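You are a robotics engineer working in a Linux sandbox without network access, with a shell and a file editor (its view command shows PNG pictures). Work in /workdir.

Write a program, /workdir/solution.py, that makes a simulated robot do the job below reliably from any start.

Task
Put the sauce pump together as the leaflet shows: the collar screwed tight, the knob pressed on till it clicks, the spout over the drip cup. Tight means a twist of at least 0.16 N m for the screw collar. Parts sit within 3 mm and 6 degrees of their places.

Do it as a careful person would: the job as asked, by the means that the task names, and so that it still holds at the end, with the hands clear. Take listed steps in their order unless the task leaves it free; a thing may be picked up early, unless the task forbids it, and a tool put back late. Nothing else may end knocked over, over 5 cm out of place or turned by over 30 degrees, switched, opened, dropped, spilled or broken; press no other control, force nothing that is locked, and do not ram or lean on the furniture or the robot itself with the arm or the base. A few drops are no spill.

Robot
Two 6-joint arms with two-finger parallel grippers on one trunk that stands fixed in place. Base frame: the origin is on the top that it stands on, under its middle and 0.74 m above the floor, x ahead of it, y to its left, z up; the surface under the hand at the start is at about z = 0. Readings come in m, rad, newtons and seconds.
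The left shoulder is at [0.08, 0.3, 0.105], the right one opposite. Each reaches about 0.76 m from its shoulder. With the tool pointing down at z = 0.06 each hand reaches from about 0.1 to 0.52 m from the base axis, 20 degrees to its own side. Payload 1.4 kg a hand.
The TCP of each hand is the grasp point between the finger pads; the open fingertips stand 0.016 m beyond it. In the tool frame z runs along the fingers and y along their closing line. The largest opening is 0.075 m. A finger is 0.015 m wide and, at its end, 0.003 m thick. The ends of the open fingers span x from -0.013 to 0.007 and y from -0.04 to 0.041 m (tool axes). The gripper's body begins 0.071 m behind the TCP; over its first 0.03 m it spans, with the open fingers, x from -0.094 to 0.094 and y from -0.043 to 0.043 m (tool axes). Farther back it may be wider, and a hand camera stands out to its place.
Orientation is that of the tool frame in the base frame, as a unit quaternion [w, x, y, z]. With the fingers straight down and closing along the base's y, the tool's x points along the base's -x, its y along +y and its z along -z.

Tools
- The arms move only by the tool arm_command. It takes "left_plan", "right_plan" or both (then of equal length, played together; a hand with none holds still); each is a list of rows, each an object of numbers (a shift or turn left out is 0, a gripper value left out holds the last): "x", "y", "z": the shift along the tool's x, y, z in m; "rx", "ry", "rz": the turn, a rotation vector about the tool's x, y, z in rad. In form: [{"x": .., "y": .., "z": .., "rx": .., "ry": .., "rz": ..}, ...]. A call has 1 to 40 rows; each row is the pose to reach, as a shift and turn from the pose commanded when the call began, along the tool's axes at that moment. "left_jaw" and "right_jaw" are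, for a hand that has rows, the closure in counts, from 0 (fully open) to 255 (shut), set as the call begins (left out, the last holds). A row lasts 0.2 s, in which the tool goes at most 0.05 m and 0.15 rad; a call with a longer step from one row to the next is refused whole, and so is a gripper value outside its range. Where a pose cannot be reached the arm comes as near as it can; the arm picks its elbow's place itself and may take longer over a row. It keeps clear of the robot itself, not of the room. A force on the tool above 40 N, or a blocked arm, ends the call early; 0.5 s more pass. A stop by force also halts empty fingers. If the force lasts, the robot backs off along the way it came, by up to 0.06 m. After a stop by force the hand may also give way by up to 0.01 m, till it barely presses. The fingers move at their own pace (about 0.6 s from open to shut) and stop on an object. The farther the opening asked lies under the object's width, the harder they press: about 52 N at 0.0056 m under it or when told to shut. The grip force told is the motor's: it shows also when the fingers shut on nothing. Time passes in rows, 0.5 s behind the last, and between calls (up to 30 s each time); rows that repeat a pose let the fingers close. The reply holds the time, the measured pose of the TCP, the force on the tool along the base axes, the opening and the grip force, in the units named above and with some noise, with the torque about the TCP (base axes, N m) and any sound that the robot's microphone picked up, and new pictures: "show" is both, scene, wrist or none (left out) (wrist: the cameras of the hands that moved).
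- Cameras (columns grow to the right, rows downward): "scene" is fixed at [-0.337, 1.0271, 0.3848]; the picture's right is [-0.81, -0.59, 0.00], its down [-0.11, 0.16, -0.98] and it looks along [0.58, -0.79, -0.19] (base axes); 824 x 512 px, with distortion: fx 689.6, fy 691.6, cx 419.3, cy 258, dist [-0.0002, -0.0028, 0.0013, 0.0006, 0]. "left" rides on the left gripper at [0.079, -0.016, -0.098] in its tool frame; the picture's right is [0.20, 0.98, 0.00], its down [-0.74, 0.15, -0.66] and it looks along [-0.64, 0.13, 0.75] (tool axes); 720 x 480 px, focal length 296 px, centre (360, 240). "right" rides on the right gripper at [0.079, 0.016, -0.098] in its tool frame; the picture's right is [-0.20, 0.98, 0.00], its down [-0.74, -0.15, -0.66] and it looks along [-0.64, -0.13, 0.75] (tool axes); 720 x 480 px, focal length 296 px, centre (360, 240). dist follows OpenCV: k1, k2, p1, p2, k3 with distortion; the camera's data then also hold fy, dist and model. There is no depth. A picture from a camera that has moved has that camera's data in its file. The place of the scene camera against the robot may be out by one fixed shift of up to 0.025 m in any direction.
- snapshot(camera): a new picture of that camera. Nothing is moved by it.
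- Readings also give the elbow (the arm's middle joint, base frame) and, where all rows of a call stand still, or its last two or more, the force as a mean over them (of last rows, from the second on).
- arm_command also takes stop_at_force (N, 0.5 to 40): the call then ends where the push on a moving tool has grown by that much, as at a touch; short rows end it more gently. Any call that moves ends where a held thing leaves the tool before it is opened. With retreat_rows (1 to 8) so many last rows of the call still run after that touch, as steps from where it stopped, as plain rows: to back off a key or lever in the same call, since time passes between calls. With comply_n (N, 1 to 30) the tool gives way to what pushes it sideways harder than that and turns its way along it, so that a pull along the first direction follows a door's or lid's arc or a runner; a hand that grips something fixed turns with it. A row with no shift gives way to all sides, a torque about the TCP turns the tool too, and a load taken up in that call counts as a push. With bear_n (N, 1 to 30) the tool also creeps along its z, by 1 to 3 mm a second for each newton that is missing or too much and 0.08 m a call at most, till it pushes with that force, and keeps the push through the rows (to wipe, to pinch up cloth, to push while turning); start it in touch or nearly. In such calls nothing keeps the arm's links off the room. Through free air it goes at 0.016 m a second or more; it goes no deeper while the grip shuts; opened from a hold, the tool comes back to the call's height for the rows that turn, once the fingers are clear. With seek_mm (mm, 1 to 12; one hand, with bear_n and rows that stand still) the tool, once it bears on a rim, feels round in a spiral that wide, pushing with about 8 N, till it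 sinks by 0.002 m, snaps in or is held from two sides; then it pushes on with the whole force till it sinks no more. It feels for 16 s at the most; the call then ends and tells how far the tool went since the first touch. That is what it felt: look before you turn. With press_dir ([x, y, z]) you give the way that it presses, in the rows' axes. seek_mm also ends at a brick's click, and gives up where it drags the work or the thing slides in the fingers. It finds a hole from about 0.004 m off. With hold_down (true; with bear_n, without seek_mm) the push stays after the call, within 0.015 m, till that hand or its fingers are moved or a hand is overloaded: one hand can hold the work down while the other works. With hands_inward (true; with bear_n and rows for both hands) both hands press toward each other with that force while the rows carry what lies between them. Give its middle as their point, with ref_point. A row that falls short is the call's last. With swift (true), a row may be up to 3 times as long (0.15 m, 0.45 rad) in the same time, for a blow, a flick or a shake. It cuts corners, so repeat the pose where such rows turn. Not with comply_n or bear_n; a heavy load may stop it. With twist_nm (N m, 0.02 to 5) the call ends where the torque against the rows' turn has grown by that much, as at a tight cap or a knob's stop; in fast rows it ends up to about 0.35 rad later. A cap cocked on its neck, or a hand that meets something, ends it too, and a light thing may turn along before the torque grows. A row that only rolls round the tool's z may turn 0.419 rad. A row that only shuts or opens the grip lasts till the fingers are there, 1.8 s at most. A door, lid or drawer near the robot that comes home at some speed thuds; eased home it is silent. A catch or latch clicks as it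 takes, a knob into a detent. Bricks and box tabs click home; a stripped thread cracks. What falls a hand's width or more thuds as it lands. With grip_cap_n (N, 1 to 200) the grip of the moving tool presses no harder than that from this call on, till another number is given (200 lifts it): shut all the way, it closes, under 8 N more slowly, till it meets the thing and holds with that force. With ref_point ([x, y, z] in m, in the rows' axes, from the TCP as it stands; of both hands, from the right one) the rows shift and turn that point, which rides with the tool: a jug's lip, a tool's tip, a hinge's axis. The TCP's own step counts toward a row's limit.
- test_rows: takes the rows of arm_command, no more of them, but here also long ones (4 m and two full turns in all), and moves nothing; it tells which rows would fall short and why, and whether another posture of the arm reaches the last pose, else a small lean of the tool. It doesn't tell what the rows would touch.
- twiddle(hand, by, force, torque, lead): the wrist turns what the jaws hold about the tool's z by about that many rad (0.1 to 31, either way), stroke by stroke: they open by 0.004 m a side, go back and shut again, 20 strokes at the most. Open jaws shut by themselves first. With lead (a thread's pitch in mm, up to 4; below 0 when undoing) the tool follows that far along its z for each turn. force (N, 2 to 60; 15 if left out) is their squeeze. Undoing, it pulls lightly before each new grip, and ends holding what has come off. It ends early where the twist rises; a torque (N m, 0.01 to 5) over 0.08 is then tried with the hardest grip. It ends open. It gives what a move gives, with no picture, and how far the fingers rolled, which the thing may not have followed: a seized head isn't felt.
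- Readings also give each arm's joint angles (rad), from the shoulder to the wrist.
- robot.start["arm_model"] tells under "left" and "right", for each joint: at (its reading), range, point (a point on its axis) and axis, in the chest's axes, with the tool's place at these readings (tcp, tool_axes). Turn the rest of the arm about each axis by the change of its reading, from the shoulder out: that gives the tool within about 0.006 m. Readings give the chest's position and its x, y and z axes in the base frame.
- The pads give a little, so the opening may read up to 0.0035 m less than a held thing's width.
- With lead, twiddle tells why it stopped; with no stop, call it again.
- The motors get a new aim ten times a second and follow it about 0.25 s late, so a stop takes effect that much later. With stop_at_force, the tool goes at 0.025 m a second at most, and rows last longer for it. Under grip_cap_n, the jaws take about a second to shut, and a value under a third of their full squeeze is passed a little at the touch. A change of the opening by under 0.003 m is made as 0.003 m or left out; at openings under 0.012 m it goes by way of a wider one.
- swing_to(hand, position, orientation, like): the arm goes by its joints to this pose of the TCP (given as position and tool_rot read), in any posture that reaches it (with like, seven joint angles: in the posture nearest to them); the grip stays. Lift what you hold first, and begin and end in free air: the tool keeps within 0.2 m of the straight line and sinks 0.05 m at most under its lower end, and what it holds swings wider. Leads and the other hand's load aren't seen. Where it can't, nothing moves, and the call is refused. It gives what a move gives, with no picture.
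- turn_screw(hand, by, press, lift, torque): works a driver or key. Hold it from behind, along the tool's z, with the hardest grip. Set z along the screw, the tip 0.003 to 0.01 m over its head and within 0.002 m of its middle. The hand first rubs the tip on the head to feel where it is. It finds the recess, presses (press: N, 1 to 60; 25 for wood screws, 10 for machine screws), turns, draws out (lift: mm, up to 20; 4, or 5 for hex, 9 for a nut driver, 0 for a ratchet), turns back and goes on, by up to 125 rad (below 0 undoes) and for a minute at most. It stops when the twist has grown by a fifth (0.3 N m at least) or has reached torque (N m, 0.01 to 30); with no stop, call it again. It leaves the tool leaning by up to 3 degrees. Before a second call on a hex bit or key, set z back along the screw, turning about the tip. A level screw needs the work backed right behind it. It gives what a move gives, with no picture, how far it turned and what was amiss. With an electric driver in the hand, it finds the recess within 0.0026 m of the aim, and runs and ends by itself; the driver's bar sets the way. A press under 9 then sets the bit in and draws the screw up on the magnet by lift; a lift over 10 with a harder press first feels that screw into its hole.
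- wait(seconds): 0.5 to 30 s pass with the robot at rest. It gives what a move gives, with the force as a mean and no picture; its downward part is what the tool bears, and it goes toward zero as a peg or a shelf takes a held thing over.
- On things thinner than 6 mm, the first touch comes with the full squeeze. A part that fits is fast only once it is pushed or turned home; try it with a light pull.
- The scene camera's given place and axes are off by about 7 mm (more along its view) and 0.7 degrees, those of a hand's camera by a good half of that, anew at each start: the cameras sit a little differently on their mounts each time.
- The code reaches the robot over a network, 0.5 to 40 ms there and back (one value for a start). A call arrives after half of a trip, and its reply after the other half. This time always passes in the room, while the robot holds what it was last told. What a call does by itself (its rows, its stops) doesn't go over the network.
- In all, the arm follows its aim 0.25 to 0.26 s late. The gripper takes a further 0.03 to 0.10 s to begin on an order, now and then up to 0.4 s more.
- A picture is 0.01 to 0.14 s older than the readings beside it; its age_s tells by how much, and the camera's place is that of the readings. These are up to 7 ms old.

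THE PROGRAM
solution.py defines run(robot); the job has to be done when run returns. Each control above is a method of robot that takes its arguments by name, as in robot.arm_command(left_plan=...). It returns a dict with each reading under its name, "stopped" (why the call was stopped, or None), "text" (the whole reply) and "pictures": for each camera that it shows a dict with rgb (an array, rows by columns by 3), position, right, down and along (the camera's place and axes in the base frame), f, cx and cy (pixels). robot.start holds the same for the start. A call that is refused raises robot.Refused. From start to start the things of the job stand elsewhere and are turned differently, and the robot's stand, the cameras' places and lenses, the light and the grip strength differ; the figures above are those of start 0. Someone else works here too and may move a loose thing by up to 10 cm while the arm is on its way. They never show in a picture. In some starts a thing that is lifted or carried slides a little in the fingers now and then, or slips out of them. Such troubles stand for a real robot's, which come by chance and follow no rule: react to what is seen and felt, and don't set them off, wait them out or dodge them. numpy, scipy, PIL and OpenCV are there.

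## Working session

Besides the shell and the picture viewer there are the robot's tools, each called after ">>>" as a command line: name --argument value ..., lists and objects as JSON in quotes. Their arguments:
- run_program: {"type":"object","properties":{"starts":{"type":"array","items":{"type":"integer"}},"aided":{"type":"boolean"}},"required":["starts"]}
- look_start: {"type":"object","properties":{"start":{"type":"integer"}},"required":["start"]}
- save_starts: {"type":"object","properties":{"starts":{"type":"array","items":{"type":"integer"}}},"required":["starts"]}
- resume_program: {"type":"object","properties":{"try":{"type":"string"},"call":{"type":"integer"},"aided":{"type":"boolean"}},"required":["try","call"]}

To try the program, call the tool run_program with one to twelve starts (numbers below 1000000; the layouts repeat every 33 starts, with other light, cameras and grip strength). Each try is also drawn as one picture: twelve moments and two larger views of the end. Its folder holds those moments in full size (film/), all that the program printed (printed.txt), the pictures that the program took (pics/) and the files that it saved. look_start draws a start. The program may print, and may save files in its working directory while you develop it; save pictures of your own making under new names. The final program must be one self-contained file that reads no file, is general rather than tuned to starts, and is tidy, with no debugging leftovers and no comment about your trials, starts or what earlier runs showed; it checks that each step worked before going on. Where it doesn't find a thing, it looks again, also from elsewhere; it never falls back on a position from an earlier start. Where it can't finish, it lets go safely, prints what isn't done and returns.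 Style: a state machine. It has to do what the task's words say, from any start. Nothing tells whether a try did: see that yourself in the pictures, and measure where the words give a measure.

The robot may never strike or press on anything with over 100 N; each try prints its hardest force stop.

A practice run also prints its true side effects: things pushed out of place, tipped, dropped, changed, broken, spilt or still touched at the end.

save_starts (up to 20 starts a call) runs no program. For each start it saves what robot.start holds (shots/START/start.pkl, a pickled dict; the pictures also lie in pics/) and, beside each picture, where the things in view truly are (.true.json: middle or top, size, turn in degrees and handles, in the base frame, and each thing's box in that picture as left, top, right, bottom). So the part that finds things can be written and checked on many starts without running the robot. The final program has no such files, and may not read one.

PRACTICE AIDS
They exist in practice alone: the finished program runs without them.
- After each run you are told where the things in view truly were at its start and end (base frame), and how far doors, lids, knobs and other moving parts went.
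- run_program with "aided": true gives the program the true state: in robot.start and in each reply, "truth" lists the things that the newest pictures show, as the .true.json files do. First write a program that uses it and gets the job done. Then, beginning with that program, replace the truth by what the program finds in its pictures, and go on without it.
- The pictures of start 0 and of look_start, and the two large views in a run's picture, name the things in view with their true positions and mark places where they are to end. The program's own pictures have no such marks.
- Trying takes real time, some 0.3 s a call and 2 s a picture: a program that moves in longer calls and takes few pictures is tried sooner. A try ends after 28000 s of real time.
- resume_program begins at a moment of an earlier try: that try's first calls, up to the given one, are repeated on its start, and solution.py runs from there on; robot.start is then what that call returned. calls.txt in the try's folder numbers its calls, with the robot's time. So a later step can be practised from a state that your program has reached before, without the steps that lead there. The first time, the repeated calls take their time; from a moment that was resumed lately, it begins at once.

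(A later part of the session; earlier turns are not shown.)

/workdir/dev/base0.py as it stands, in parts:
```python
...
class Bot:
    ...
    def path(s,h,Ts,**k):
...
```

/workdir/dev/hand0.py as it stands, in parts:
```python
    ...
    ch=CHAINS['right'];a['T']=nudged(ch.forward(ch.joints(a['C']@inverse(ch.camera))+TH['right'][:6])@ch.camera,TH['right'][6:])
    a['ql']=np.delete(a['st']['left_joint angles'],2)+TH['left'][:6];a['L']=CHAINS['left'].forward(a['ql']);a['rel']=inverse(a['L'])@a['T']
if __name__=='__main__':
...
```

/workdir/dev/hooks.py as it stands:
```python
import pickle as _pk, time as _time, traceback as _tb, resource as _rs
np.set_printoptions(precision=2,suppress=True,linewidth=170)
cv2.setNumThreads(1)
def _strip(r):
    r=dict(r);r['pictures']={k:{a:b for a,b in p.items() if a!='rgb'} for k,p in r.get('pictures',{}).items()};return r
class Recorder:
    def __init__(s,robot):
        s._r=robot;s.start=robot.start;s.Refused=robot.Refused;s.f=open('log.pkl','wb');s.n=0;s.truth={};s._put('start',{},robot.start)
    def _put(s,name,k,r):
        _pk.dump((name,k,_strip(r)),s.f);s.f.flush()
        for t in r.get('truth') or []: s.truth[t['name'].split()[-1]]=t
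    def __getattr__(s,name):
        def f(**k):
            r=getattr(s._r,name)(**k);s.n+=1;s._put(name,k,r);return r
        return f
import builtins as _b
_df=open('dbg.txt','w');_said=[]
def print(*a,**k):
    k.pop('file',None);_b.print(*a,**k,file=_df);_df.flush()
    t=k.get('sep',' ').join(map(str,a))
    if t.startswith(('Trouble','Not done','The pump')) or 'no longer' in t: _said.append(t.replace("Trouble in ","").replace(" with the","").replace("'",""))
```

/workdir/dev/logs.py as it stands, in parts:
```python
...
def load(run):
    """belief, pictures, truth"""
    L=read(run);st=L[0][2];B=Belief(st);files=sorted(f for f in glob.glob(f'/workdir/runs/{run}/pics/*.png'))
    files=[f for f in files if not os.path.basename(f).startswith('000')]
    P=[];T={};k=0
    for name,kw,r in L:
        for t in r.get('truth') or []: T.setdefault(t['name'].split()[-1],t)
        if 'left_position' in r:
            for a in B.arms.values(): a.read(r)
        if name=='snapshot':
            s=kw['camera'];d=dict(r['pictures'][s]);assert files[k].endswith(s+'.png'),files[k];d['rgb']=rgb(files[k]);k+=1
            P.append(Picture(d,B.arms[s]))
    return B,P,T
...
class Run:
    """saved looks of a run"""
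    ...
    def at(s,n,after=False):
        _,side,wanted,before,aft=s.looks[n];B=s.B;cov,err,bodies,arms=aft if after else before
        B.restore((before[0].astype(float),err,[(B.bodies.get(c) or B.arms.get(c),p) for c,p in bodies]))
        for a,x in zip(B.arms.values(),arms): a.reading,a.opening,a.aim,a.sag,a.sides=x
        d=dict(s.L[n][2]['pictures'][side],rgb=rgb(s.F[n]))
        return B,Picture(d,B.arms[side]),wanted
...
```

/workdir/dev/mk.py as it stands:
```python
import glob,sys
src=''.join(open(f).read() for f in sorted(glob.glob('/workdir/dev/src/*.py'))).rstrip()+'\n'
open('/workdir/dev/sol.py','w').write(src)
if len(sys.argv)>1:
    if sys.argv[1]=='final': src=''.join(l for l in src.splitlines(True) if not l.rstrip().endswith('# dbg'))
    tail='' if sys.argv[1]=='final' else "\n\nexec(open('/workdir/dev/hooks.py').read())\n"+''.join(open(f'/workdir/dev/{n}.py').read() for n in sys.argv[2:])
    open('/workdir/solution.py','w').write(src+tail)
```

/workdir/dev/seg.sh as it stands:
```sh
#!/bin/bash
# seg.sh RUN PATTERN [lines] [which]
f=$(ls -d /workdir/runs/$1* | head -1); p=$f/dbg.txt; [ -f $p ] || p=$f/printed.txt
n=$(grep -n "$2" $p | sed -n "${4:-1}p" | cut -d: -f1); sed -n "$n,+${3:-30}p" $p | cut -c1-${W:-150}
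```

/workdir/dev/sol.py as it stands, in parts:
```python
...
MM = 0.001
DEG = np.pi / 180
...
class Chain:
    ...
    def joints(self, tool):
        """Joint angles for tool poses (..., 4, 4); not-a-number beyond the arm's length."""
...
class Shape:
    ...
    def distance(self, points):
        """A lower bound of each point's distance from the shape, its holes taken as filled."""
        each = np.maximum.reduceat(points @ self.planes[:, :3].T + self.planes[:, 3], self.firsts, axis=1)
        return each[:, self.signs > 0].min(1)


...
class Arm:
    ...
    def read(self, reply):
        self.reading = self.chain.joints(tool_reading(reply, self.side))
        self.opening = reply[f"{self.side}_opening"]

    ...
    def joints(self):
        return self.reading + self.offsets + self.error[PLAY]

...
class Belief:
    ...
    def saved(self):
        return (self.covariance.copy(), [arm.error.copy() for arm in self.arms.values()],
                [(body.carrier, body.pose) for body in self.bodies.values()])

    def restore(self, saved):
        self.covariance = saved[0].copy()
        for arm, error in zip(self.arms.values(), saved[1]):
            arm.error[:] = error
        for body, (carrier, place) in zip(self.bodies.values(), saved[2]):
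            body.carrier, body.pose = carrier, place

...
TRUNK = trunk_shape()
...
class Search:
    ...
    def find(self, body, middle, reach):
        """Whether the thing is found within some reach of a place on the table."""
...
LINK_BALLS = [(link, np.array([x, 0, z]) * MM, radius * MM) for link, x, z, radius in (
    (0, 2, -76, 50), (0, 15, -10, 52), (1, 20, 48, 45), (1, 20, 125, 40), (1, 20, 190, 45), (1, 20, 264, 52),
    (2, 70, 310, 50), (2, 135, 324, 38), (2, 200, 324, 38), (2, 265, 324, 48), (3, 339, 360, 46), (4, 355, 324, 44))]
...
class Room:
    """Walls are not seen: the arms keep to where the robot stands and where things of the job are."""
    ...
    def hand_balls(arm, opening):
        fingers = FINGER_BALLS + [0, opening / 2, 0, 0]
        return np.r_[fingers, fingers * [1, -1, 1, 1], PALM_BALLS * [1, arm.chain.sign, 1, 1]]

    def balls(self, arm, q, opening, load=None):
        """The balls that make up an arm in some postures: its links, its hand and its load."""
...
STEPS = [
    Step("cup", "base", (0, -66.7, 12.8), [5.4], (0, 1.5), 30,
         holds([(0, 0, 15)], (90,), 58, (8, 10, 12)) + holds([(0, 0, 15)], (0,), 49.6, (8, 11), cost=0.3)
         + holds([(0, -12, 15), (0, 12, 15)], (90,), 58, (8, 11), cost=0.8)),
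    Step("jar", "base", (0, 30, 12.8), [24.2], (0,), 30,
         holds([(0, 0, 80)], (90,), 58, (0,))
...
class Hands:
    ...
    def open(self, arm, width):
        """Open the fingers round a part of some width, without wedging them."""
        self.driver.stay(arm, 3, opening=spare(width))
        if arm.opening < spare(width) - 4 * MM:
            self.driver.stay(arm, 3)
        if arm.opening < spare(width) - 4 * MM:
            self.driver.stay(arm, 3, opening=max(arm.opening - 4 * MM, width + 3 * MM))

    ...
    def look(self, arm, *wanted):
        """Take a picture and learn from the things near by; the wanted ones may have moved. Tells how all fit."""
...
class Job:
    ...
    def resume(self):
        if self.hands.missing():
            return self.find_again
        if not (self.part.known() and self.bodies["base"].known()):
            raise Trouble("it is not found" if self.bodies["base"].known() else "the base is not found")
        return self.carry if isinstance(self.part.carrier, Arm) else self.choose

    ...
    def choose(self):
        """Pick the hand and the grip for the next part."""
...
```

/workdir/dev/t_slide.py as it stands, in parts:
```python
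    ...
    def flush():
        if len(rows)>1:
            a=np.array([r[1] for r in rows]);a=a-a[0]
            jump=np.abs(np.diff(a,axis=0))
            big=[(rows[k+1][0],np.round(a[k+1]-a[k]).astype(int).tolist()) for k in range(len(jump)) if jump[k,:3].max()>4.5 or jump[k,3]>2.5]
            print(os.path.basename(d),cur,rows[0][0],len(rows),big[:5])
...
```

```bash
cd /workdir/dev; cat >> hooks.py <<'E'
import os as _os
def _state(B):
    cov,err,bodies=B.saved()
    return (cov.astype(np.float32),err,[(getattr(c,'name',None) or getattr(c,'side',None),p) for c,p in bodies],
            [(a.reading,a.opening,a.aim,a.sag,a.sides) for a in B.arms.values()])
def _job(robot):
    rec=Recorder(robot);lf=open('looks.pkl','wb');sf=open('states.pkl','wb');old=None
    if _os.path.exists('/workdir/dev/resume.txt'):
        run,call=open('/workdir/dev/resume.txt').read().split();f=open(f'/workdir/runs/{run}/states.pkl','rb')
        while old is None or old['n']!=int(call): old=_pk.load(f)
        first=_pk.load(open(f'/workdir/runs/{run}/log.pkl','rb'))[2];now=robot.start
        for p in first['pictures'].values(): p['rgb']=np.zeros((480,720,3),np.uint8)
        rec.start=first;rec.f.seek(0);rec.f.truncate();rec._put('start',{},first)
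    job=Job(rec);H=job.hands;B=job.belief;look=H.look;choose=job.choose
    def _look(arm,*wanted):
        before=_state(B);fits=look(arm,*wanted);after=_state(B)
        _pk.dump((rec.n,arm.side,[w.name for w in wanted],before,(None,)+after[1:]),lf);lf.flush();return fits
    H.look=_look
    def _choose():
        _pk.dump(dict(n=rec.n,B=_state(B),cov=B.covariance,steps=len(job.steps),ground=job.room.ground,fence=job.room.fence,lie=[b.may_lie for b in B.bodies.values()],
                      j={k:getattr(job,k) for k in ('placed','fast','surveys','tries','fastenings','faults')}),sf);sf.flush();return choose()
    _choose.__name__='choose';job.choose=_choose
    if old:
        _,err,bodies,arms=old['B'];B.restore((old['cov'],err,[(B.bodies.get(c) or B.arms.get(c),p) for c,p in bodies]))
        for a,x in zip(B.arms.values(),arms): a.reading,a.opening,a.aim,a.sag,a.sides=x;a.aim_known=True
        for b,x in zip(B.bodies.values(),old['lie']): b.may_lie=x
        job.steps=list(STEPS[-old['steps']:]);job.room.ground,job.room.fence=old['ground'],old['fence'];job.__dict__.update(old['j'])
        job.begin=job.resume
    return job
E
cat > smoke.py <<'E'
import pickle,runpy,os,sys
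os.makedirs('/tmp/smoke',exist_ok=True);os.chdir('/tmp/smoke')
class Done(BaseException): pass
class R:
    start=pickle.load(open('/workdir/shots/3/start.pkl','rb'))
    class Refused(Exception): pass
    def __getattr__(s,n): raise Done
try: runpy.run_path('/workdir/solution.py')['run'](R())
except Done: print('smoke ok')
E
python mk.py dev devrun; python smoke.py; python -m pyflakes sol.py 2>/dev/null | head; cp hooks.py hooks_bak.py
```

```text
smoke ok
```

>>> run_program --starts '[3,10,14,8,25,19]' --aided true

```text
start 3: the program ran to its end; ended at 908 s after 568 calls; force stops 0; side effects: none; picture: runs/022_start3/film.png
truly, at the start (base frame, m): pump base middle [0.335, 0.111, 0.019], turned -83.0 degrees; sauce jar middle [0.367, 0.55, 0.05], turned -100.0 degrees; drip cup middle [0.222, 0.369, 0.01], turned -110.0 degrees; pump lid middle [0.343, 0.36, 0.007], turned 5.0 degrees; pump barrel middle [0.105, 0.451, 0.052], turned -161.0 degrees; valve ball middle [0.467, 0.011, 0.008], turned 36.0 degrees; pump spring middle [0.268, -0.196, 0.031], turned 54.0 degrees; pump plunger middle [0.3, -0.051, 0.043], turned -165.0 degrees; portion ring middle [0.119, 0.168, 0.007], turned 18.0 degrees; pump spout middle [0.375, -0.151, 0.077], turned -86.0 degrees; screw collar middle [0.164, -0.11, 0.009], turned 139.0 degrees; pump knob middle [0.435, -0.255, 0.014], turned -2.0 degrees; drying holder middle [0.388, -0.075, 0.029], turned -86.0 degrees; leaflet middle [0.6, 0.126, 0.133], turned -91.0 degrees
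truly, at the end (base frame, m): pump base middle [0.335, 0.111, 0.019], turned -83.0 degrees; sauce jar middle [0.364, 0.115, 0.063], turned -84.0 degrees; drip cup middle [0.27, 0.103, 0.023], turned -84.0 degrees; pump lid middle [0.364, 0.115, 0.112], turned -85.0 degrees; pump barrel middle [0.386, 0.117, 0.085], turned 93.0 degrees; pump plunger middle [0.386, 0.116, 0.143], turned -129.0 degrees; portion ring middle [0.119, 0.168, 0.007], turned 18.0 degrees; pump spout middle [0.375, -0.151, 0.077], turned -86.0 degrees; screw collar middle [0.386, 0.117, 0.136], turned -176.0 degrees; pump knob middle [0.435, -0.255, 0.014], turned -2.0 degrees; drying holder middle [0.388, -0.075, 0.029], turned -86.0 degrees; leaflet middle [0.6, 0.126, 0.133], turned -91.0 degrees
approach ring: the ring is not where it was | grasp ring: out of reach | back_away ring: out of reach | Not done: ring, knob, spout (cpu 66 s, 314 MB, 568 calls)

start 10: the program ran to its end; ended at 1790 s after 1097 calls; force stops 0; side effects: none; picture: runs/022_start10/film.png
truly, at the start (base frame, m): pump base middle [0.342, 0.039, 0.019], turned 88.0 degrees; sauce jar middle [0.378, 0.386, 0.05], turned -114.0 degrees; drip cup middle [0.166, 0.113, 0.01], turned -132.0 degrees; pump lid middle [0.399, 0.233, 0.007], turned -94.0 degrees; pump barrel middle [0.225, 0.257, 0.052], turned 118.0 degrees; valve ball middle [0.464, 0.165, 0.008], turned 14.0 degrees; pump spring middle [0.42, 0.135, 0.031], turned -14.0 degrees; pump plunger middle [0.519, -0.239, 0.043], turned 122.0 degrees; portion ring middle [0.398, -0.38, 0.007], turned -154.0 degrees; pump spout middle [0.38, -0.292, 0.077], turned -94.0 degrees; screw collar middle [0.135, -0.235, 0.009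], turned -93.0 degrees; pump knob middle [0.178, -0.098, 0.014], turned -76.0 degrees; drying holder middle [0.401, -0.218, 0.029], turned -92.0 degrees; leaflet middle [0.602, 0.073, 0.133], turned -89.0 degrees
truly, at the end (base frame, m): pump base middle [0.342, 0.039, 0.019], turned 88.0 degrees; sauce jar middle [0.311, 0.041, 0.063], turned -93.0 degrees; drip cup middle [0.408, 0.037, 0.023], turned -92.0 degrees; pump lid middle [0.311, 0.041, 0.112], turned 87.0 degrees; pump barrel middle [0.289, 0.043, 0.085], turned -95.0 degrees; pump plunger middle [0.289, 0.043, 0.143], turned 176.0 degrees; portion ring middle [0.289, 0.043, 0.152], turned -160.0 degrees; pump spout middle [0.371, 0.039, 0.103], turned 87.0 degrees; screw collar middle [0.289, 0.043, 0.136], turned -161.0 degrees; pump knob middle [0.289, 0.043, 0.187], turned -48.0 degrees; drying holder middle [0.4, -0.22, 0.029], turned -93.0 degrees; leaflet middle [0.602, 0.073, 0.133], turned -89.0 degrees
approach lid: the spring is not where it was | insert barrel: it does not go in | take_up barrel: stopped in row 11 (left hand): the held thing left the tool; the commanded pose is now the measured one | The pump is put together. (cpu 113 s, 312 MB, 1097 calls)

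start 14: the program ran to its end; ended at 1076 s after 683 calls; force stops 0; side effects: none; picture: runs/022_start14/film.png
truly, at the start (base frame, m): pump base middle [0.292, 0.187, 0.019], turned -91.0 degrees; sauce jar middle [0.516, 0.499, 0.05], turned -82.0 degrees; drip cup middle [0.157, 0.338, 0.01], turned -36.0 degrees; pump lid middle [0.403, 0.366, 0.007], turned -149.0 degrees; pump barrel middle [0.188, 0.479, 0.052], turned 94.0 degrees; pump plunger middle [0.439, 0.209, 0.043], turned 141.0 degrees; portion ring middle [0.216, -0.081, 0.007], turned -22.0 degrees; pump spout middle [0.369, -0.196, 0.077], turned -90.0 degrees; screw collar middle [0.087, 0.133, 0.009], turned -42.0 degrees; pump knob middle [0.14, -0.176, 0.014], turned 42.0 degrees; drying holder middle [0.386, -0.121, 0.029], turned -90.0 degrees; leaflet middle [0.594, 0.165, 0.133], turned -92.0 degrees
truly, at the end (base frame, m): pump base middle [0.292, 0.187, 0.019], turned -91.0 degrees; sauce jar middle [0.323, 0.186, 0.063], turned -92.0 degrees; drip cup middle [0.227, 0.188, 0.023], turned -91.0 degrees; pump lid middle [0.323, 0.186, 0.112], turned -93.0 degrees; pump barrel middle [0.345, 0.185, 0.085], turned -5.0 degrees; pump plunger middle [0.346, 0.185, 0.143], turned -150.0 degrees; portion ring middle [0.346, 0.185, 0.152], turned 28.0 degrees; pump spout middle [0.262, 0.19, 0.103], turned -94.0 degrees; screw collar middle [0.345, 0.185, 0.136], turned -14.0 degrees; pump knob middle [0.346, 0.185, 0.187], turned 131.0 degrees; drying holder middle [0.384, -0.122, 0.029], turned -91.0 degrees
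insert ring: it seems to have slid in the fingers | The collar no longer sits right. | The ring no longer sits right. | Not done: collar, ring (cpu 78 s, 299 MB, 683 calls)

start 8: the program ran to its end; ended at 2217 s after 1401 calls; force stops 0; side effects: none; picture: runs/022_start8/film.png
truly, at the start (base frame, m): pump base middle [0.254, -0.028, 0.019], turned -6.0 degrees; sauce jar middle [0.326, 0.411, 0.05], turned -23.0 degrees; drip cup middle [0.098, 0.136, 0.01], turned -49.0 degrees; pump lid middle [0.404, 0.206, 0.007], turned 100.0 degrees; pump barrel middle [0.289, 0.215, 0.052], turned 100.0 degrees; valve ball middle [0.327, -0.345, 0.008], turned -6.0 degrees; pump spring middle [0.239, -0.382, 0.031], turned -82.0 degrees; pump plunger middle [0.301, -0.283, 0.043], turned -49.0 degrees; portion ring middle [0.413, -0.359, 0.007], turned -170.0 degrees; pump spout middle [0.416, -0.223, 0.077], turned -129.0 degrees; screw collar middle [0.105, -0.134, 0.009], turned 141.0 degrees; pump knob middle [0.232, -0.239, 0.014], turned -58.0 degrees; drying holder middle [0.433, -0.165, 0.029], turned -93.0 degrees; leaflet middle [0.588, -0.023, 0.133], turned -90.0 degrees
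truly, at the end (base frame, m): pump base middle [0.254, -0.028, 0.019], turned -6.0 degrees; sauce jar middle [0.257, 0.003, 0.063], turned 173.0 degrees; drip cup middle [0.247, -0.093, 0.023], turned -6.0 degrees; pump lid middle [0.257, 0.003, 0.112], turned -8.0 degrees; pump barrel middle [0.26, 0.025, 0.085], turned 170.0 degrees; pump plunger middle [0.26, 0.025, 0.143], turned 0.0 degrees; pump spout middle [0.248, -0.057, 0.103], turned -8.0 degrees; screw collar middle [0.26, 0.025, 0.136], turned 176.0 degrees; drying holder middle [0.431, -0.166, 0.029], turned -95.0 degrees; leaflet middle [0.588, -0.023, 0.133], turned -90.0 degrees
insert barrel: it does not go in | carry barrel: stopped in row 9 (left hand): the held thing left the tool; the commanded pose is now the measured one | carry barrel: it seems to have slid in the fingers | take_up barrel: stopped in row 8 (left hand): the held thing left the tool; the commanded pose is now the measured one | insert spring: it seems to have slid in the fingers | The collar no longer sits right. | Not done: collar (cpu 131 s, 310 MB, 1401 calls)

start 25: the program ran to its end; ended at 586 s after 445 calls; force stops 0; side effects: none; picture: runs/022_start25/film.png
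truly, at the start (base frame, m): pump base middle [0.276, 0.047, 0.019], turned -84.0 degrees; sauce jar middle [0.325, 0.415, 0.05], turned -35.0 degrees; drip cup middle [0.301, -0.105, 0.01], turned 136.0 degrees; pump lid middle [0.242, 0.221, 0.007], turned -83.0 degrees; pump barrel middle [0.304, 0.297, 0.052], turned -91.0 degrees; valve ball middle [0.376, -0.129, 0.016], turned -180.0 degrees; pump spring middle [0.431, -0.032, 0.031], turned 173.0 degrees; portion ring middle [0.114, -0.119, 0.007], turned -97.0 degrees; pump spout middle [0.375, -0.291, 0.077], turned -96.0 degrees; screw collar middle [0.214, -0.11, 0.009], turned -104.0 degrees; drying holder middle [0.4, -0.218, 0.029], turned -95.0 degrees; leaflet middle [0.569, 0.086, 0.133], turned -94.0 degrees
truly, at the end (base frame, m): pump base middle [0.276, 0.047, 0.019], turned -84.0 degrees; sauce jar middle [0.306, 0.051, 0.063], turned -84.0 degrees; drip cup middle [0.21, 0.041, 0.023], turned 96.0 degrees; pump lid middle [0.305, 0.052, 0.112], turned -84.0 degrees; pump barrel middle [0.327, 0.054, 0.085], turned -176.0 degrees; pump spring middle [0.431, -0.032, 0.031], turned 174.0 degrees; pump plunger middle [0.312, -0.185, 0.043], turned -142.0 degrees; portion ring middle [0.114, -0.119, 0.007], turned -97.0 degrees; pump spout middle [0.375, -0.291, 0.077], turned -96.0 degrees; screw collar middle [0.214, -0.11, 0.009], turned -104.0 degrees; pump knob middle [0.235, -0.224, 0.014], turned -152.0 degrees; drying holder middle [0.4, -0.218, 0.029], turned -95.0 degrees; leaflet middle [0.569, 0.086, 0.133], turned -94.0 degrees
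approach jar: the jar is not where it was | resume spring: it is not found | approach spring: the spring is not where it was | back_away spring: out of reach | Not done: spring, plunger, collar, ring, knob, spout (cpu 83 s, 348 MB, 445 calls)

start 19: the program ran to its end; ended at 1213 s after 788 calls; force stops 0; side effects: none; picture: runs/022_start19/film.png
truly, at the start (base frame, m): pump base middle [0.265, -0.164, 0.019], turned -83.0 degrees; sauce jar middle [0.329, 0.15, 0.05], turned 53.0 degrees; drip cup middle [0.104, -0.041, 0.01], turned -112.0 degrees; pump lid middle [0.382, 0.007, 0.007], turned -154.0 degrees; pump barrel middle [0.158, 0.092, 0.052], turned 96.0 degrees; valve ball middle [0.223, -0.419, 0.008], turned 66.0 degrees; pump spring middle [0.474, -0.434, 0.031], turned -11.0 degrees; pump plunger middle [0.332, -0.542, 0.043], turned -30.0 degrees; pump spout middle [0.372, -0.455, 0.077], turned -90.0 degrees; pump knob middle [0.427, -0.145, 0.014], turned -128.0 degrees; drying holder middle [0.39, -0.38, 0.029], turned -90.0 degrees; leaflet middle [0.578, -0.18, 0.133], turned -88.0 degrees
truly, at the end (base frame, m): pump base middle [0.265, -0.164, 0.019], turned -83.0 degrees; sauce jar middle [0.295, -0.16, 0.063], turned -83.0 degrees; drip cup middle [0.2, -0.171, 0.023], turned 97.0 degrees; pump lid middle [0.295, -0.16, 0.112], turned -84.0 degrees; pump barrel middle [0.317, -0.158, 0.085], turned 3.0 degrees; pump plunger middle [0.317, -0.158, 0.143], turned 49.0 degrees; portion ring middle [0.317, -0.158, 0.152], turned -42.0 degrees; pump spout middle [0.235, -0.167, 0.103], turned -83.0 degrees; screw collar middle [0.317, -0.158, 0.136], turned -175.0 degrees; pump knob middle [0.317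, -0.158, 0.187], turned -84.0 degrees; drying holder middle [0.388, -0.379, 0.029], turned -91.0 degrees
carry cup: it seems to have slid in the fingers | insert cup: it seems to have slid in the fingers | carry jar: it seems to have slid in the fingers | grasp collar: out of reach | back_away collar: out of reach | approach collar: out of reach | The cup no longer sits right. | Not done: cup (cpu 91 s, 333 MB, 788 calls)
```

View /workdir/runs/022_start10/film.png

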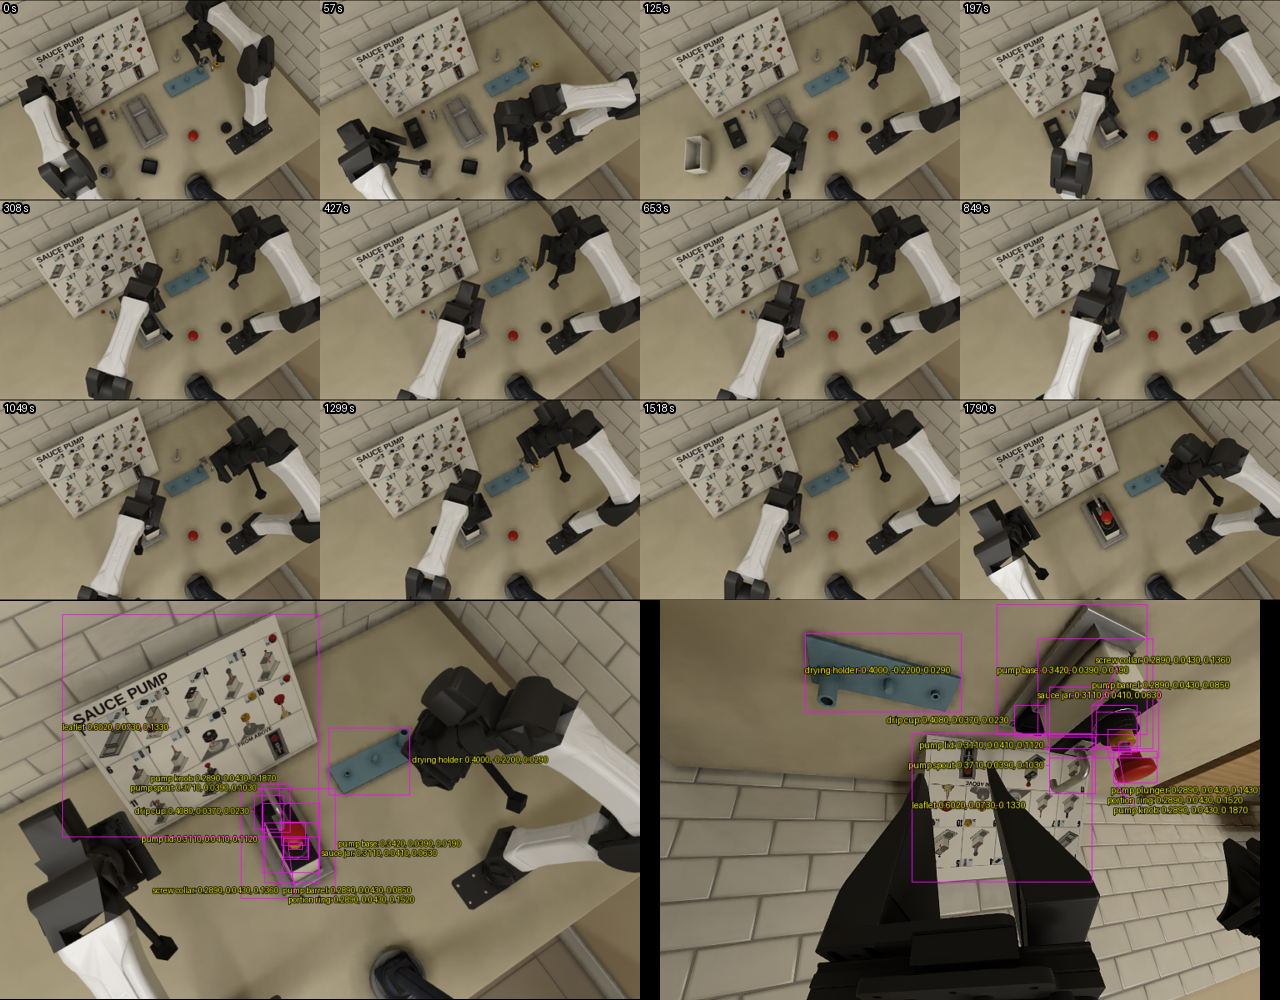

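```bash
cd /workdir; cp -r dev/src dev/src_022; ls runs/022_start10; for s in 10 14 8 19; do echo == $s; W=170 dev/seg.sh 022_start$s " inspect" 16; done
```

```text
calls.txt
dbg.txt
film
film.png
log.pkl
looks.pkl
pics
printed.txt
solution.py
states.pkl
== 10
1777 #1087 inspect
    jar0.58/63 spo0.52/29 lid0.50/199 bar0.30/89 plu0.20/13 col0.20/62 kno0.54/93 rin0.48/87
    jar0.60/69 spo0.33/165 lid0.33/179 bar0.27/67 plu0.23/9 cup0.34/66 col0.34/77 kno0.57/30 rin0.52/60
    cup [-0.31 -0.09  0.01 -0.19  0.16 -0.33]
    jar [ 0.2   0.05  0.27 -0.44 -0.48 -0.51]
    lid [ 0.7   0.52  0.05 -0.02 -0.54 -0.3 ]
    barrel [ 0.35 -0.06  1.12  0.24  0.2  -0.04]
    ball [0. 0. 0. 0. 0. 0.]
    spring [-0.  0. -0. -0.  0.  0.]
    plunger [-0.09 -0.03 -0.21  0.12 -0.19  0.02]
    collar [-3.36  0.98  0.46 -1.36 -3.81 -0.  ]
    ring [ 1.15 -0.54  1.58 -0.01  3.24 -0.  ]
    knob [-0.05  0.04  0.67  0.34  0.28  0.  ]
    spout [ 0.76  0.76 -0.02  0.23  0.08  0.48]
1785 #1093 finish
The pump is put together.
== 14
1062 #672 inspect
    bas0.40/106 jar0.72/31 spo0.36/185 lid0.26/135 bar0.26/80 plu0.33/13 col0.33/95 kno0.50/61 rin0.58/55
    bas0.31/138 jar0.70/36 spo0.35/131 lid0.41/236 bar0.19/71 plu0.50/8 col0.30/106 kno0.56/72 rin0.40/89
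    cup [ 0.3  -0.16  0.76  0.16  0.81  0.14]
    jar [-0.41  0.58  0.38 -0.16  0.26 -0.75]
    lid [ 0.14  0.46  0.4   0.44  0.33 -0.62]
    barrel [ 0.36  1.11  0.41 -0.06 -0.02 -0.17]
    ball [0. 0. 0. 0. 0. 0.]
    spring [0. 0. 0. 0. 0. 0.]
    plunger [-0.04  0.01  0.05 -0.1  -0.09  0.  ]
    collar [-7.27 -5.14  5.94  2.13 -4.15 -2.06]
The collar no longer sits right.
    ring [ 1.1  -0.03  1.09 -6.88  4.79 -0.09]
The ring no longer sits right.
    knob [ 0.07 -0.02  0.26 -0.19 -0.08 -0.  ]
    spout [-0.47 -0.06  0.42 -0.37 -0.25 -1.09]
1068 #678 finish
== 8
2204 #1391 inspect
    bas0.30/499 jar0.57/78 spo0.38/144 lid0.63/234 bar0.22/70 plu0.13/8 cup0.26/111 col0.27/86 kno0.59/52 rin0.57/67
    bas0.32/209 jar0.70/61 spo0.23/213 lid0.43/248 bar0.25/73 plu0.30/11 col0.37/84 kno0.68/39 rin0.55/69
    cup [ 0.63  0.14  0.27 -0.05 -0.08 -0.89]
    jar [ 0.09  0.52  0.2  -0.28  0.02 -0.34]
    lid [ 0.    0.32  0.17  0.09  0.11 -1.26]
    barrel [ 0.25  1.48  0.73  0.16 -0.12  0.09]
    ball [0. 0. 0. 0. 0. 0.]
    spring [0. 0. 0. 0. 0. 0.]
    plunger [ 0.29 -0.05 -0.42  0.84  0.11  0.01]
    collar [-2.02 -3.86  1.05  2.94 -3.87  0.07]
The collar no longer sits right.
    ring [ 1.5   1.3   0.85 -3.53  4.18  0.02]
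    knob [ 0.03 -0.    0.9   0.34 -0.08  0.  ]
    spout [-0.3  -1.67 -0.01 -1.07 -0.24 -0.25]
2212 #1397 finish
Not done: collar
== 19
1202 #778 inspect
    bas0.43/105 jar0.53/33 spo0.41/157 lid0.34/154 bar0.29/75 plu0.34/11 col0.31/89 kno0.51/74 rin0.53/71
    bas0.43/350 jar0.71/42 spo0.29/157 lid0.42/119 bar0.30/56 plu-0.04/12 cup0.48/132 col0.41/47 kno0.47/58 rin0.57/44
    cup [-4.02 -1.67 13.32  0.46 -0.    0.15]
The cup no longer sits right.
    jar [ 0.11  0.13  0.27 -0.04 -0.18 -0.65]
    lid [-0.06 -0.09 -0.03 -0.06 -0.08 -0.81]
    barrel [ 0.15  1.04  0.41 -0.1  -0.02 -0.07]
    ball [0. 0. 0. 0. 0. 0.]
    spring [ 0.  0. -0. -0.  0. -0.]
    plunger [ 0.01 -0.14 -0.12  0.55  0.08  0.  ]
    collar [-2.19 -1.03 -1.72  4.4   2.4   0.01]
    ring [ 0.33  0.66  3.41 -1.14 -0.03  0.  ]
    knob [-0.05 -0.11  0.47 -0.75  0.05 -0.  ]
    spout [ 0.23  0.52  0.34 -0.38  0.14  1.49]
1208 #784 finish
Not done: cup
```

```bash
cd /workdir; W=190 dev/seg.sh 022_start3 "collar is in place" 60 | head -70
```

```text
The collar is in place.
872 #532 resume
872 #532 choose
  ring left cost 2.1 tilt 22 relay False
872 #532 approach
Trouble in 'approach' with the ring: the ring is not where it was
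879 #538 back_away
881 #539 resume
881 #539 find_again
886 #545 resume
886 #545 choose
  ring left cost 2.4 tilt 23 relay False
886 #545 approach
   align [-0.69 -0.35  0.29] 0.3 cup0.31/47 rin0.50/103
892 #550 grasp
Trouble in 'grasp' with the ring: out of reach
894 #551 back_away
Trouble in 'back_away' with the ring: out of reach
894 #552 back_away
Trouble in 'back_away' with the ring: out of reach
895 #553 back_away
Trouble in 'back_away' with the ring: out of reach
896 #554 back_away
Trouble in 'back_away' with the ring: out of reach
897 #555 back_away
Trouble in 'back_away' with the ring: out of reach
898 #556 back_away
Trouble in 'back_away' with the ring: out of reach
898 #557 back_away
Trouble in 'back_away' with the ring: out of reach
899 #558 back_away
Trouble in 'back_away' with the ring: out of reach
900 #559 back_away
Trouble in 'back_away' with the ring: out of reach
900 #560 back_away
Trouble in 'back_away' with the ring: out of reach
901 #561 back_away
Trouble in 'back_away' with the ring: out of reach
902 #562 back_away
Trouble in 'back_away' with the ring: out of reach
903 #563 give_up
903 #563 finish
Not done: ring, knob, spout
```

```bash
cd /workdir/dev; cat > x.py <<'E'
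from logs import *
for run,ns in (('022_start3',(549,551,552,553)),):
    L=read(run)
    for n in ns:
        name,k,r=L[n];print(n,name,{a:(len(b) if isinstance(b,list) else b) for a,b in k.items()});print('   ',r['text'][:420].replace('\n',' | '))
        if 'left_joint angles' in r: print(r['left_joint angles'],r['left_position'])
E
python x.py; for s in 19 25; do grep -n -B6 -A3 "Trouble.*out of reach" ../runs/022_start$s/dbg.txt | cut -c1-150 | head -32; done
```

```text
549 arm_command {'left_plan': 8}
    clock: 892.3 | left_position: [0.0912, 0.1613, 0.0645] | left_tool_rot: [0.179, -0.127, 0.975, 0.018] | left_wrist_force: [-0.8, -0.6, 0.4] | left_mean force: [-0.72, -0.21, 0.97] | left_ft_torque: [0.01, 0.06, 0.04] | left_opening: 0.0481 | left_grasp_force: 0.1 | left_joint angles: [1.477, -0.49, 0.0, 2.416, 1.269, 1.929, 1.744] | left_elbow: [0.0499, 0.4042, 0.3379] | right_position: [0.3275, -0.3471, 0.2782] | right_tool_rot: [0.265, 
[1.477, -0.49, 0.0, 2.416, 1.269, 1.929, 1.744] [0.0912, 0.1613, 0.0645]
551 arm_command {'left_plan': 9}
    clock: 893.8 | left_position: [0.1024, 0.1587, 0.0384] | left_tool_rot: [0.181, -0.12, 0.976, 0.012] | left_wrist_force: [-0.6, 0.8, 0.4] | left_ft_torque: [0.04, 0.05, 0.01] | left_opening: 0.0481 | left_grasp_force: 0.1 | left_joint angles: [1.405, -0.476, 0.0, 2.512, 1.115, 1.936, 1.651] | left_elbow: [0.0428, 0.3999, 0.34] | left hand out of reach, approached as far as the arm can: row 4 (row 4: the arm would meet the robot's body
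[1.405, -0.476, 0.0, 2.512, 1.115, 1.936, 1.651] [0.1024, 0.1587, 0.0384]
552 arm_command {'left_plan': 9}
    clock: 894.5 | left_position: [0.1032, 0.1577, 0.0375] | left_tool_rot: [0.182, -0.119, 0.976, 0.009] | left_wrist_force: [-0.1, -2.2, 0.6] | left_ft_torque: [0.01, 0.06, 0.04] | left_opening: 0.0481 | left_grasp_force: 0.0 | left_joint angles: [1.401, -0.476, 0.0, 2.517, 1.103, 1.937, 1.646] | left_elbow: [0.0428, 0.3999, 0.34] | left hand out of reach, approached as far as the arm can: row 1 (row 1: the arm would meet the robot's bo
[1.401, -0.476, 0.0, 2.517, 1.103, 1.937, 1.646] [0.1032, 0.1577, 0.0375]
553 arm_command {'left_plan': 9}
    clock: 895.2 | left_position: [0.1032, 0.1578, 0.0375] | left_tool_rot: [0.182, -0.119, 0.976, 0.009] | left_wrist_force: [-0.9, -1.9, 1.2] | left_ft_torque: [0.04, 0.02, 0.02] | left_opening: 0.0481 | left_grasp_force: 0.1 | left_joint angles: [1.401, -0.476, 0.0, 2.517, 1.103, 1.937, 1.646] | left_elbow: [0.0428, 0.3999, 0.34] | left hand out of reach, approached as far as the arm can: row 1 (row 1: the arm would meet the robot's bo
[1.401, -0.476, 0.0, 2.517, 1.103, 1.937, 1.646] [0.1032, 0.1578, 0.0375]
280-   at grip [-0.3   0.36 -0.2 ] [-1.46 -1.01  1.99] bas0.27/438 jar0.67/163 lid0.63/280 bar0.31/104 plu0.35/60 cup0.37/60 col0.39/144 kno0.41/11
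281-   opening 40.0 of 42.0 49.4
282-711 #487 screw
283-   445 deg, z 4.9 [0.06 0.02 0.1  0.09 0.06 0.07 0.06 0.03 0.05 0.06 0.05 0.04 0.04 0.04 0.05 0.04 0.05 0.07 0.04 0.08 0.05 0.08 0.08 0.07 0.07 0.
284-757 #510 regrip
285-769 #514 grasp
286:Trouble in 'grasp' with the collar: out of reach
287-770 #515 back_away
288:Trouble in 'back_away' with the collar: out of reach
289-771 #516 back_away
290:Trouble in 'back_away' with the collar: out of reach
291-772 #517 back_away
292:Trouble in 'back_away' with the collar: out of reach
293-773 #518 back_away
294:Trouble in 'back_away' with the collar: out of reach
295-774 #519 back_away
296:Trouble in 'back_away' with the collar: out of reach
297-774 #520 back_away
298:Trouble in 'back_away' with the collar: out of reach
299-775 #521 back_away
300:Trouble in 'back_away' with the collar: out of reach
301-776 #522 back_away
302:Trouble in 'back_away' with the collar: out of reach
303-777 #523 back_away
304:Trouble in 'back_away' with the collar: out of reach
305-778 #524 back_away
306:Trouble in 'back_away' with the collar: out of reach
307-779 #525 back_away
308-780 #526 resume
309-780 #526 choose
310-  collar right cost 1.2 tilt 14 relay False
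311-780 #526 approach
165-561 #427 resume
166-561 #427 choose
167-  spring right cost 5.7 tilt 15 relay False
168-561 #427 approach
169-Trouble in 'approach' with the spring: the spring is not where it was
170-575 #434 back_away
171:Trouble in 'back_away' with the spring: out of reach
172-576 #435 back_away
173:Trouble in 'back_away' with the spring: out of reach
174-577 #436 back_away
175:Trouble in 'back_away' with the spring: out of reach
176-578 #437 back_away
177:Trouble in 'back_away' with the spring: out of reach
178-579 #438 back_away
179:Trouble in 'back_away' with the spring: out of reach
180-579 #439 back_away
181:Trouble in 'back_away' with the spring: out of reach
182-580 #440 back_away
183:Trouble in 'back_away' with the spring: out of reach
184-581 #441 give_up
185-581 #441 finish
186-Not done: spring, plunger, collar, ring, knob, spout
```

```bash
cd /workdir/dev; cat > x.py <<'E'
from logs import *
for run,ns in (('022_start3',(551,553)),('022_start19',(513,514,515,516,524,526)),('022_start25',(433,435,436))):
    L=read(run)
    for n in ns:
        name,k,r=L[n];t=r['text'];side='left' if 'left_plan' in k else 'right';print(run,n,name,side,'|',t[t.find('hand out of')-6:][:260].replace('\n',' | ') if 'out of' in t else '')
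        if 'left_joint angles' in r: print('   ',r[side+'_joint angles'],r[side+'_position'],r[side+'_tool_rot'])
E
python x.py; cat t_self.py selfc.py | head -70
```

```text
022_start3 551 arm_command left |  | left hand out of reach, approached as far as the arm can: row 4 (row 4: the arm would meet the robot's body; short by 0.004 m and 0.0 rad) | right_position: [0.3275, -0.347, 0.2782] | right_tool_rot: [0.265, 0.066, 0.962, -0.024] | right_wrist_force: [0.9, -0.1, -0
    [1.405, -0.476, 0.0, 2.512, 1.115, 1.936, 1.651] [0.1024, 0.1587, 0.0384] [0.181, -0.12, 0.976, 0.012]
022_start3 553 arm_command left |  | left hand out of reach, approached as far as the arm can: row 1 (row 1: the arm would meet the robot's body; short by 0.007 m and 0.035 rad) | right_position: [0.3275, -0.3471, 0.2782] | right_tool_rot: [0.265, 0.066, 0.962, -0.024] | right_wrist_force: [-0.1, -0.3
    [1.401, -0.476, 0.0, 2.517, 1.103, 1.937, 1.646] [0.1032, 0.1578, 0.0375] [0.182, -0.119, 0.976, 0.009]
022_start19 513 arm_command right | 
    [0.522, 0.058, 0.0, 1.644, 1.278, 1.47, -0.585] [0.3141, -0.1624, 0.1516] [0.082, -0.527, 0.845, 0.047]
022_start19 514 arm_command right | 
    [0.504, 0.089, 0.0, 1.607, 1.525, 1.37, -1.915] [0.317, -0.1665, 0.1513] [-0.035, 0.929, -0.355, -0.101]
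022_start19 515 arm_command right | right hand out of reach, approached as far as the arm can: row 3 (row 3: joint 4 at its end (1 is at the shoulder); short by 0.003 m and 0.052 rad) | right joints allow a turn about the tool's z of: [0.873, 0.0] | chest position: [-0.0001, -0.0001, 0.1051] | chest a
    [0.503, 0.091, 0.0, 1.609, 1.527, 1.368, -1.918] [0.3162, -0.1669, 0.1505] [-0.034, 0.929, -0.354, -0.105]
022_start19 516 arm_command right | right hand out of reach, approached as far as the arm can: row 2 (row 2: joint 4 at its end (1 is at the shoulder); short by 0.004 m and 0.0 rad) | right joints allow a turn about the tool's z of: [0.873, 0.0] | chest position: [-0.0001, -0.0001, 0.1051] | chest axe
    [0.504, 0.089, 0.0, 1.62, 1.527, 1.368, -1.92] [0.314, -0.1678, 0.1485] [-0.03, 0.929, -0.353, -0.107]
022_start19 524 arm_command right | right hand out of reach, approached as far as the arm can: row 2 (row 2: joint 4 at its end (1 is at the shoulder); short by 0.004 m and 0.0 rad) | right joints allow a turn about the tool's z of: [4.189, 0.0] | chest position: [-0.0001, -0.0001, 0.1051] | chest axe
    [0.499, 0.052, 0.0, 1.669, 1.529, 1.342, -1.972] [0.3029, -0.1692, 0.1463] [-0.037, 0.935, -0.331, -0.121]
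022_start19 526 swing_to right | 
    [0.504, 0.045, 0.0, 1.676, 1.525, 1.342, -1.981] [0.3015, -0.1686, 0.1454] [-0.038, 0.937, -0.326, -0.119]
022_start25 433 arm_command right | 
    [0.506, 0.744, 0.0, 1.096, 1.504, 1.768, -0.951] [0.4249, -0.175, 0.0717] [-0.12, -0.667, 0.732, -0.072]
022_start25 435 arm_command right | right hand out of reach, approached as far as the arm can: row 2 (row 2: joint 4 at its end (1 is at the shoulder); short by 0.005 m and 0.017 rad) | right joints allow a turn about the tool's z of: [0.0, -1.047] | chest position: [0.0, -0.0, 0.1049] | chest axes: [
    [0.508, 0.742, 0.0, 1.094, 1.522, 1.77, -0.951] [0.4219, -0.1761, 0.0739] [-0.127, -0.667, 0.73, -0.072]
022_start25 436 arm_command right | right hand out of reach, approached as far as the arm can: row 1 (row 1: joint 4 at its end (1 is at the shoulder); short by 0.004 m and 0.017 rad) | right joints allow a turn about the tool's z of: [0.0, -1.047] | chest position: [0.0, -0.0, 0.1049] | chest axes: [
    [0.508, 0.731, 0.0, 1.108, 1.522, 1.77, -0.951] [0.4193, -0.178, 0.0753] [-0.128, -0.667, 0.73, -0.072]
from logs import *
from scipy.optimize import minimize
O=pickle.load(open('../runs/015_start9/out.pkl','rb'))
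B=Belief(pickle.load(open('../shots/9/start.pkl','rb')));arm=B.arms['right'];arm.error[:]=0;R=Room(B)
def data(part):
    part=[o for o in part if 'in reach' in o[2] or "row 3 (row 3: the arm would meet" in o[2]]
    return np.array([o[0] for o in part]),np.array(['meet' in o[2] for o in part])
q,bad=data(O[:300]);C,r=R.balls(arm,q,.075);n=len(LINK_BALLS);H=C[:,n:];hr=r[n:]
g=np.linalg.norm(H[:,:,None]-C[:,None,:5],axis=3)-hr[:,None]-r[:5]
grp=np.r_[np.zeros(2*len(FINGER_BALLS),int),[1]*16,2,3,4,5]
k=g.reshape(len(q),-1).argmin(1);hi,bi=grp[k//5],k%5;m=g.min((1,2))*1e3
for h in range(6):
    for b in range(5):
        s=(hi==h)&(bi==b)
        if s.sum()>2: print('hand',h,'link',b,'ok',np.sort(m[s&~bad]).astype(int)[:9],'bad',np.sort(m[s&bad]).astype(int)[-9:])
def model(p):
    links=arm.chain.links(q);cs=[moved(links[l],(arm.chain.root+c+np.array([p[5+i],0,0])*MM+np.array([0,0,p[10+i]])*MM)[None]) for i,(l,c,_) in enumerate(LINK_BALLS[:5])]
    hb=R.hand_balls(arm,.075).copy();hb[-1,:]+=p[15:19]*MM;hb[grp==1,3]+=p[19]*MM;hb[grp==1,1]*=1+p[20]/46
    H=moved(links[-1]@arm.chain.tool,hb[:,:3])
    g=np.linalg.norm(H[:,:,None]-np.concatenate(cs,1)[:,None],axis=3)-hb[:,3,None]-r[:5]-p[:5]*MM
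    return g.min((1,2))*1e3
f=lambda p:np.logaddexp(0,np.where(bad,1,-1)*model(p)/2).sum()+(p**2).sum()/300
p=minimize(f,np.zeros(21),method='Powell',options=dict(maxfev=6000)).x;m=model(p);print(p.round(),f(p));print('ok',np.sort(m[~bad])[:12].round(),'bad',np.sort(m[bad])[-12:].round())
q,bad=data(O[300:]);C,r=R.balls(arm,q,.075)
d=np.array([TRUNK.distance(c)-r for c in C]);m=d.min(1)*1e3;k=d.argmin(1);z=C[np.arange(len(k)),k]
for b in (0,1): print(b,[(int(m[i]),int(k[i]-n-40),int(z[i,2]*1e3)) for i in np.argsort(m) if bad[i]==b and m[i]<12][:40 if not b else 0] or [(int(m[i]),int(k[i]-n-40),int(z[i,2]*1e3)) for i in np.argsort(-m) if bad[i]==b][:30])
def run(robot):
    B=Belief(robot.start);D=Driver(robot,B);arm=B.arms['right'];arm.error[:]=0;R=Room(B);rng=np.random.default_rng(0);out=[]
    while len(out)<420:
        if len(out)<300:
            r=rng.uniform(.05,.2);bear=rng.uniform(-70,40);z=rng.uniform(.015,.2) if rng.random()<.5 else rng.uniform(.015,.05)
        else: r=rng.uniform(.17,.33);bear=rng.uniform(-110,-60);z=rng.uniform(.015,.2)
        a=(rng.uniform(-30,25),rng.uniform(-115,115),rng.uniform(-10,10))
        q=ring_posture(arm,bear,r,z,*a);q0=ring_posture(arm,bear*(len(out)<300)-50*(len(out)>=300),r+.1,z,*a);q1=ring_posture(arm,bear/2,.3,.1,0,a[1]/2)
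        if min(ease(q),ease(q0))<.03: continue
        far=R.clearances(arm,q[None],.075)[1,0]
        if not -.04<far<.012: continue
        try: t=robot.test_rows(right_plan=D.rows(arm,[q1,q0,q]))['text']
        except robot.Refused as e: continue
        out.append((q,far,t))
    _pk.dump(out,open('out.pkl','wb'))
```

```bash
cd /workdir/dev; cat > x.py <<'E'
from logs import *
R=Run('022_start3');n=max(k for k in R.looks if k<552);B,pic,w=R.at(n,True);arm=B.arms['left'];Rm=Room(B)
print(arm.error[:6]/DEG,arm.error[18:21]/MM,arm.sag)
for k in (549,551,553):
    arm.read(R.L[k][2])
    for label in ('true','read'):
        e=arm.error.copy()
        if label=='read': arm.error[:]=0
        q=arm.joints();C,r=Rm.balls(arm,q[None],arm.opening);C=C[0];nl=len(LINK_BALLS)
        g=np.linalg.norm(C[nl:,None]-C[None,:nl-3],axis=2)-r[nl:,None]-r[:nl-3];i,j=np.unravel_index(g.argmin(),g.shape)
        t=TRUNK.distance(C[5:])-r[5:]
        print(k,label,'own %.1f hand ball %s link %d'%(g.min()*1e3,Rm.hand_balls(arm,arm.opening)[i]*1e3,j),'trunk %.1f'%(t.min()*1e3),t.argmin()+5-nl)
        arm.error[:]=e
for s in (3,10,14,8,25,19):
    R=Run(f'022_start{s}');B,_,_=R.at(max(R.looks),True)
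    for a in B.arms.values(): print(s,a.side,a.error[:6]/DEG,a.error[18:21]/MM,a.sag*1e3)
E
python x.py
```

```text
[0.07 0.5  0.16 0.19 0.86 0.46] [ 3.27  1.58 -1.82] [ 0.  0. -0.  0.  0.  0.]
549 true own 20.5 hand ball [ -3.  54. -76.  14.] link 1 trunk 37.8 2
549 read own 21.5 hand ball [ -3.  54. -76.  14.] link 1 trunk 40.9 2
551 true own 12.9 hand ball [ -3.  54. -76.  14.] link 1 trunk 11.6 2
551 read own 13.8 hand ball [ -3.  54. -76.  14.] link 1 trunk 14.6 2
553 true own 13.1 hand ball [ -3.  54. -76.  14.] link 1 trunk 11.5 2
553 read own 14.1 hand ball [ -3.  54. -76.  14.] link 1 trunk 15.3 2
3 left [0.07 0.5  0.16 0.19 0.86 0.46] [ 3.27  1.58 -1.82] [ 4.81  3.96 -3.35  4.52  1.05  2.87]
3 right [ 0.    0.04 -0.1  -0.29  1.13  1.75] [-0.27 -0.09 -0.13] [-1.79  1.29 -4.53  0.98 -3.22  0.3 ]
10 left [ 0.15  0.33  0.41  0.95  0.5  -3.02] [ 6.05 -0.92 -1.02] [10.53 -3.74  4.96 -2.98 11.04  8.72]
10 right [-0.56  0.96 -0.18  3.69 -1.62  0.02] [13.37 -3.13 -6.41] [ 4.37 -2.63  5.65 -1.91  0.57  1.94]
14 left [ 0.03  1.06 -0.5  -1.1  -0.84 -1.22] [-5.   -0.41 -0.15] [ 0.57  0.12  0.5   0.94 -2.22  0.21]
14 right [-0.23  0.2   0.99  0.93  1.06 -4.04] [ 4.82  1.86 -1.38] [-2.38 -0.21  2.03 -3.25 -9.28  1.54]
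8 left [-0.03  1.43  0.05  1.07  0.68 -0.49] [ 3.92  1.96 -0.03] [-1.89  4.38 -9.48  4.77  1.19  0.54]
8 right [ 0.62  0.55 -0.69 -1.6   3.42 -1.79] [-10.     3.74   0.47] [ 2.78  4.22 -6.3   4.17  1.57 -0.62]
25 left [-0.85  1.29 -0.58  1.47 -0.46 -0.05] [ 6.    0.42 -1.66] [ 3.03 -1.86  1.27 -0.84 -2.81  3.17]
25 right [ 0.18  0.6  -0.76 -2.38  0.48 -0.4 ] [-6.82  1.39 -1.45] [ 0.21 -3.19  3.5   1.52  4.12 -2.8 ]
19 left [ 0.24  0.63 -0.69  0.93  2.44 -1.25] [-0.16 -0.11 -3.63] [ -0.23   7.64 -13.5   12.87  -5.57  -3.51]
19 right [ 0.15  1.18 -0.05 -1.29 -0.74 -3.78] [-3.12  3.26 -0.2 ] [ 1.85 -4.22  9.63 -9.75 -1.99  0.42]
```

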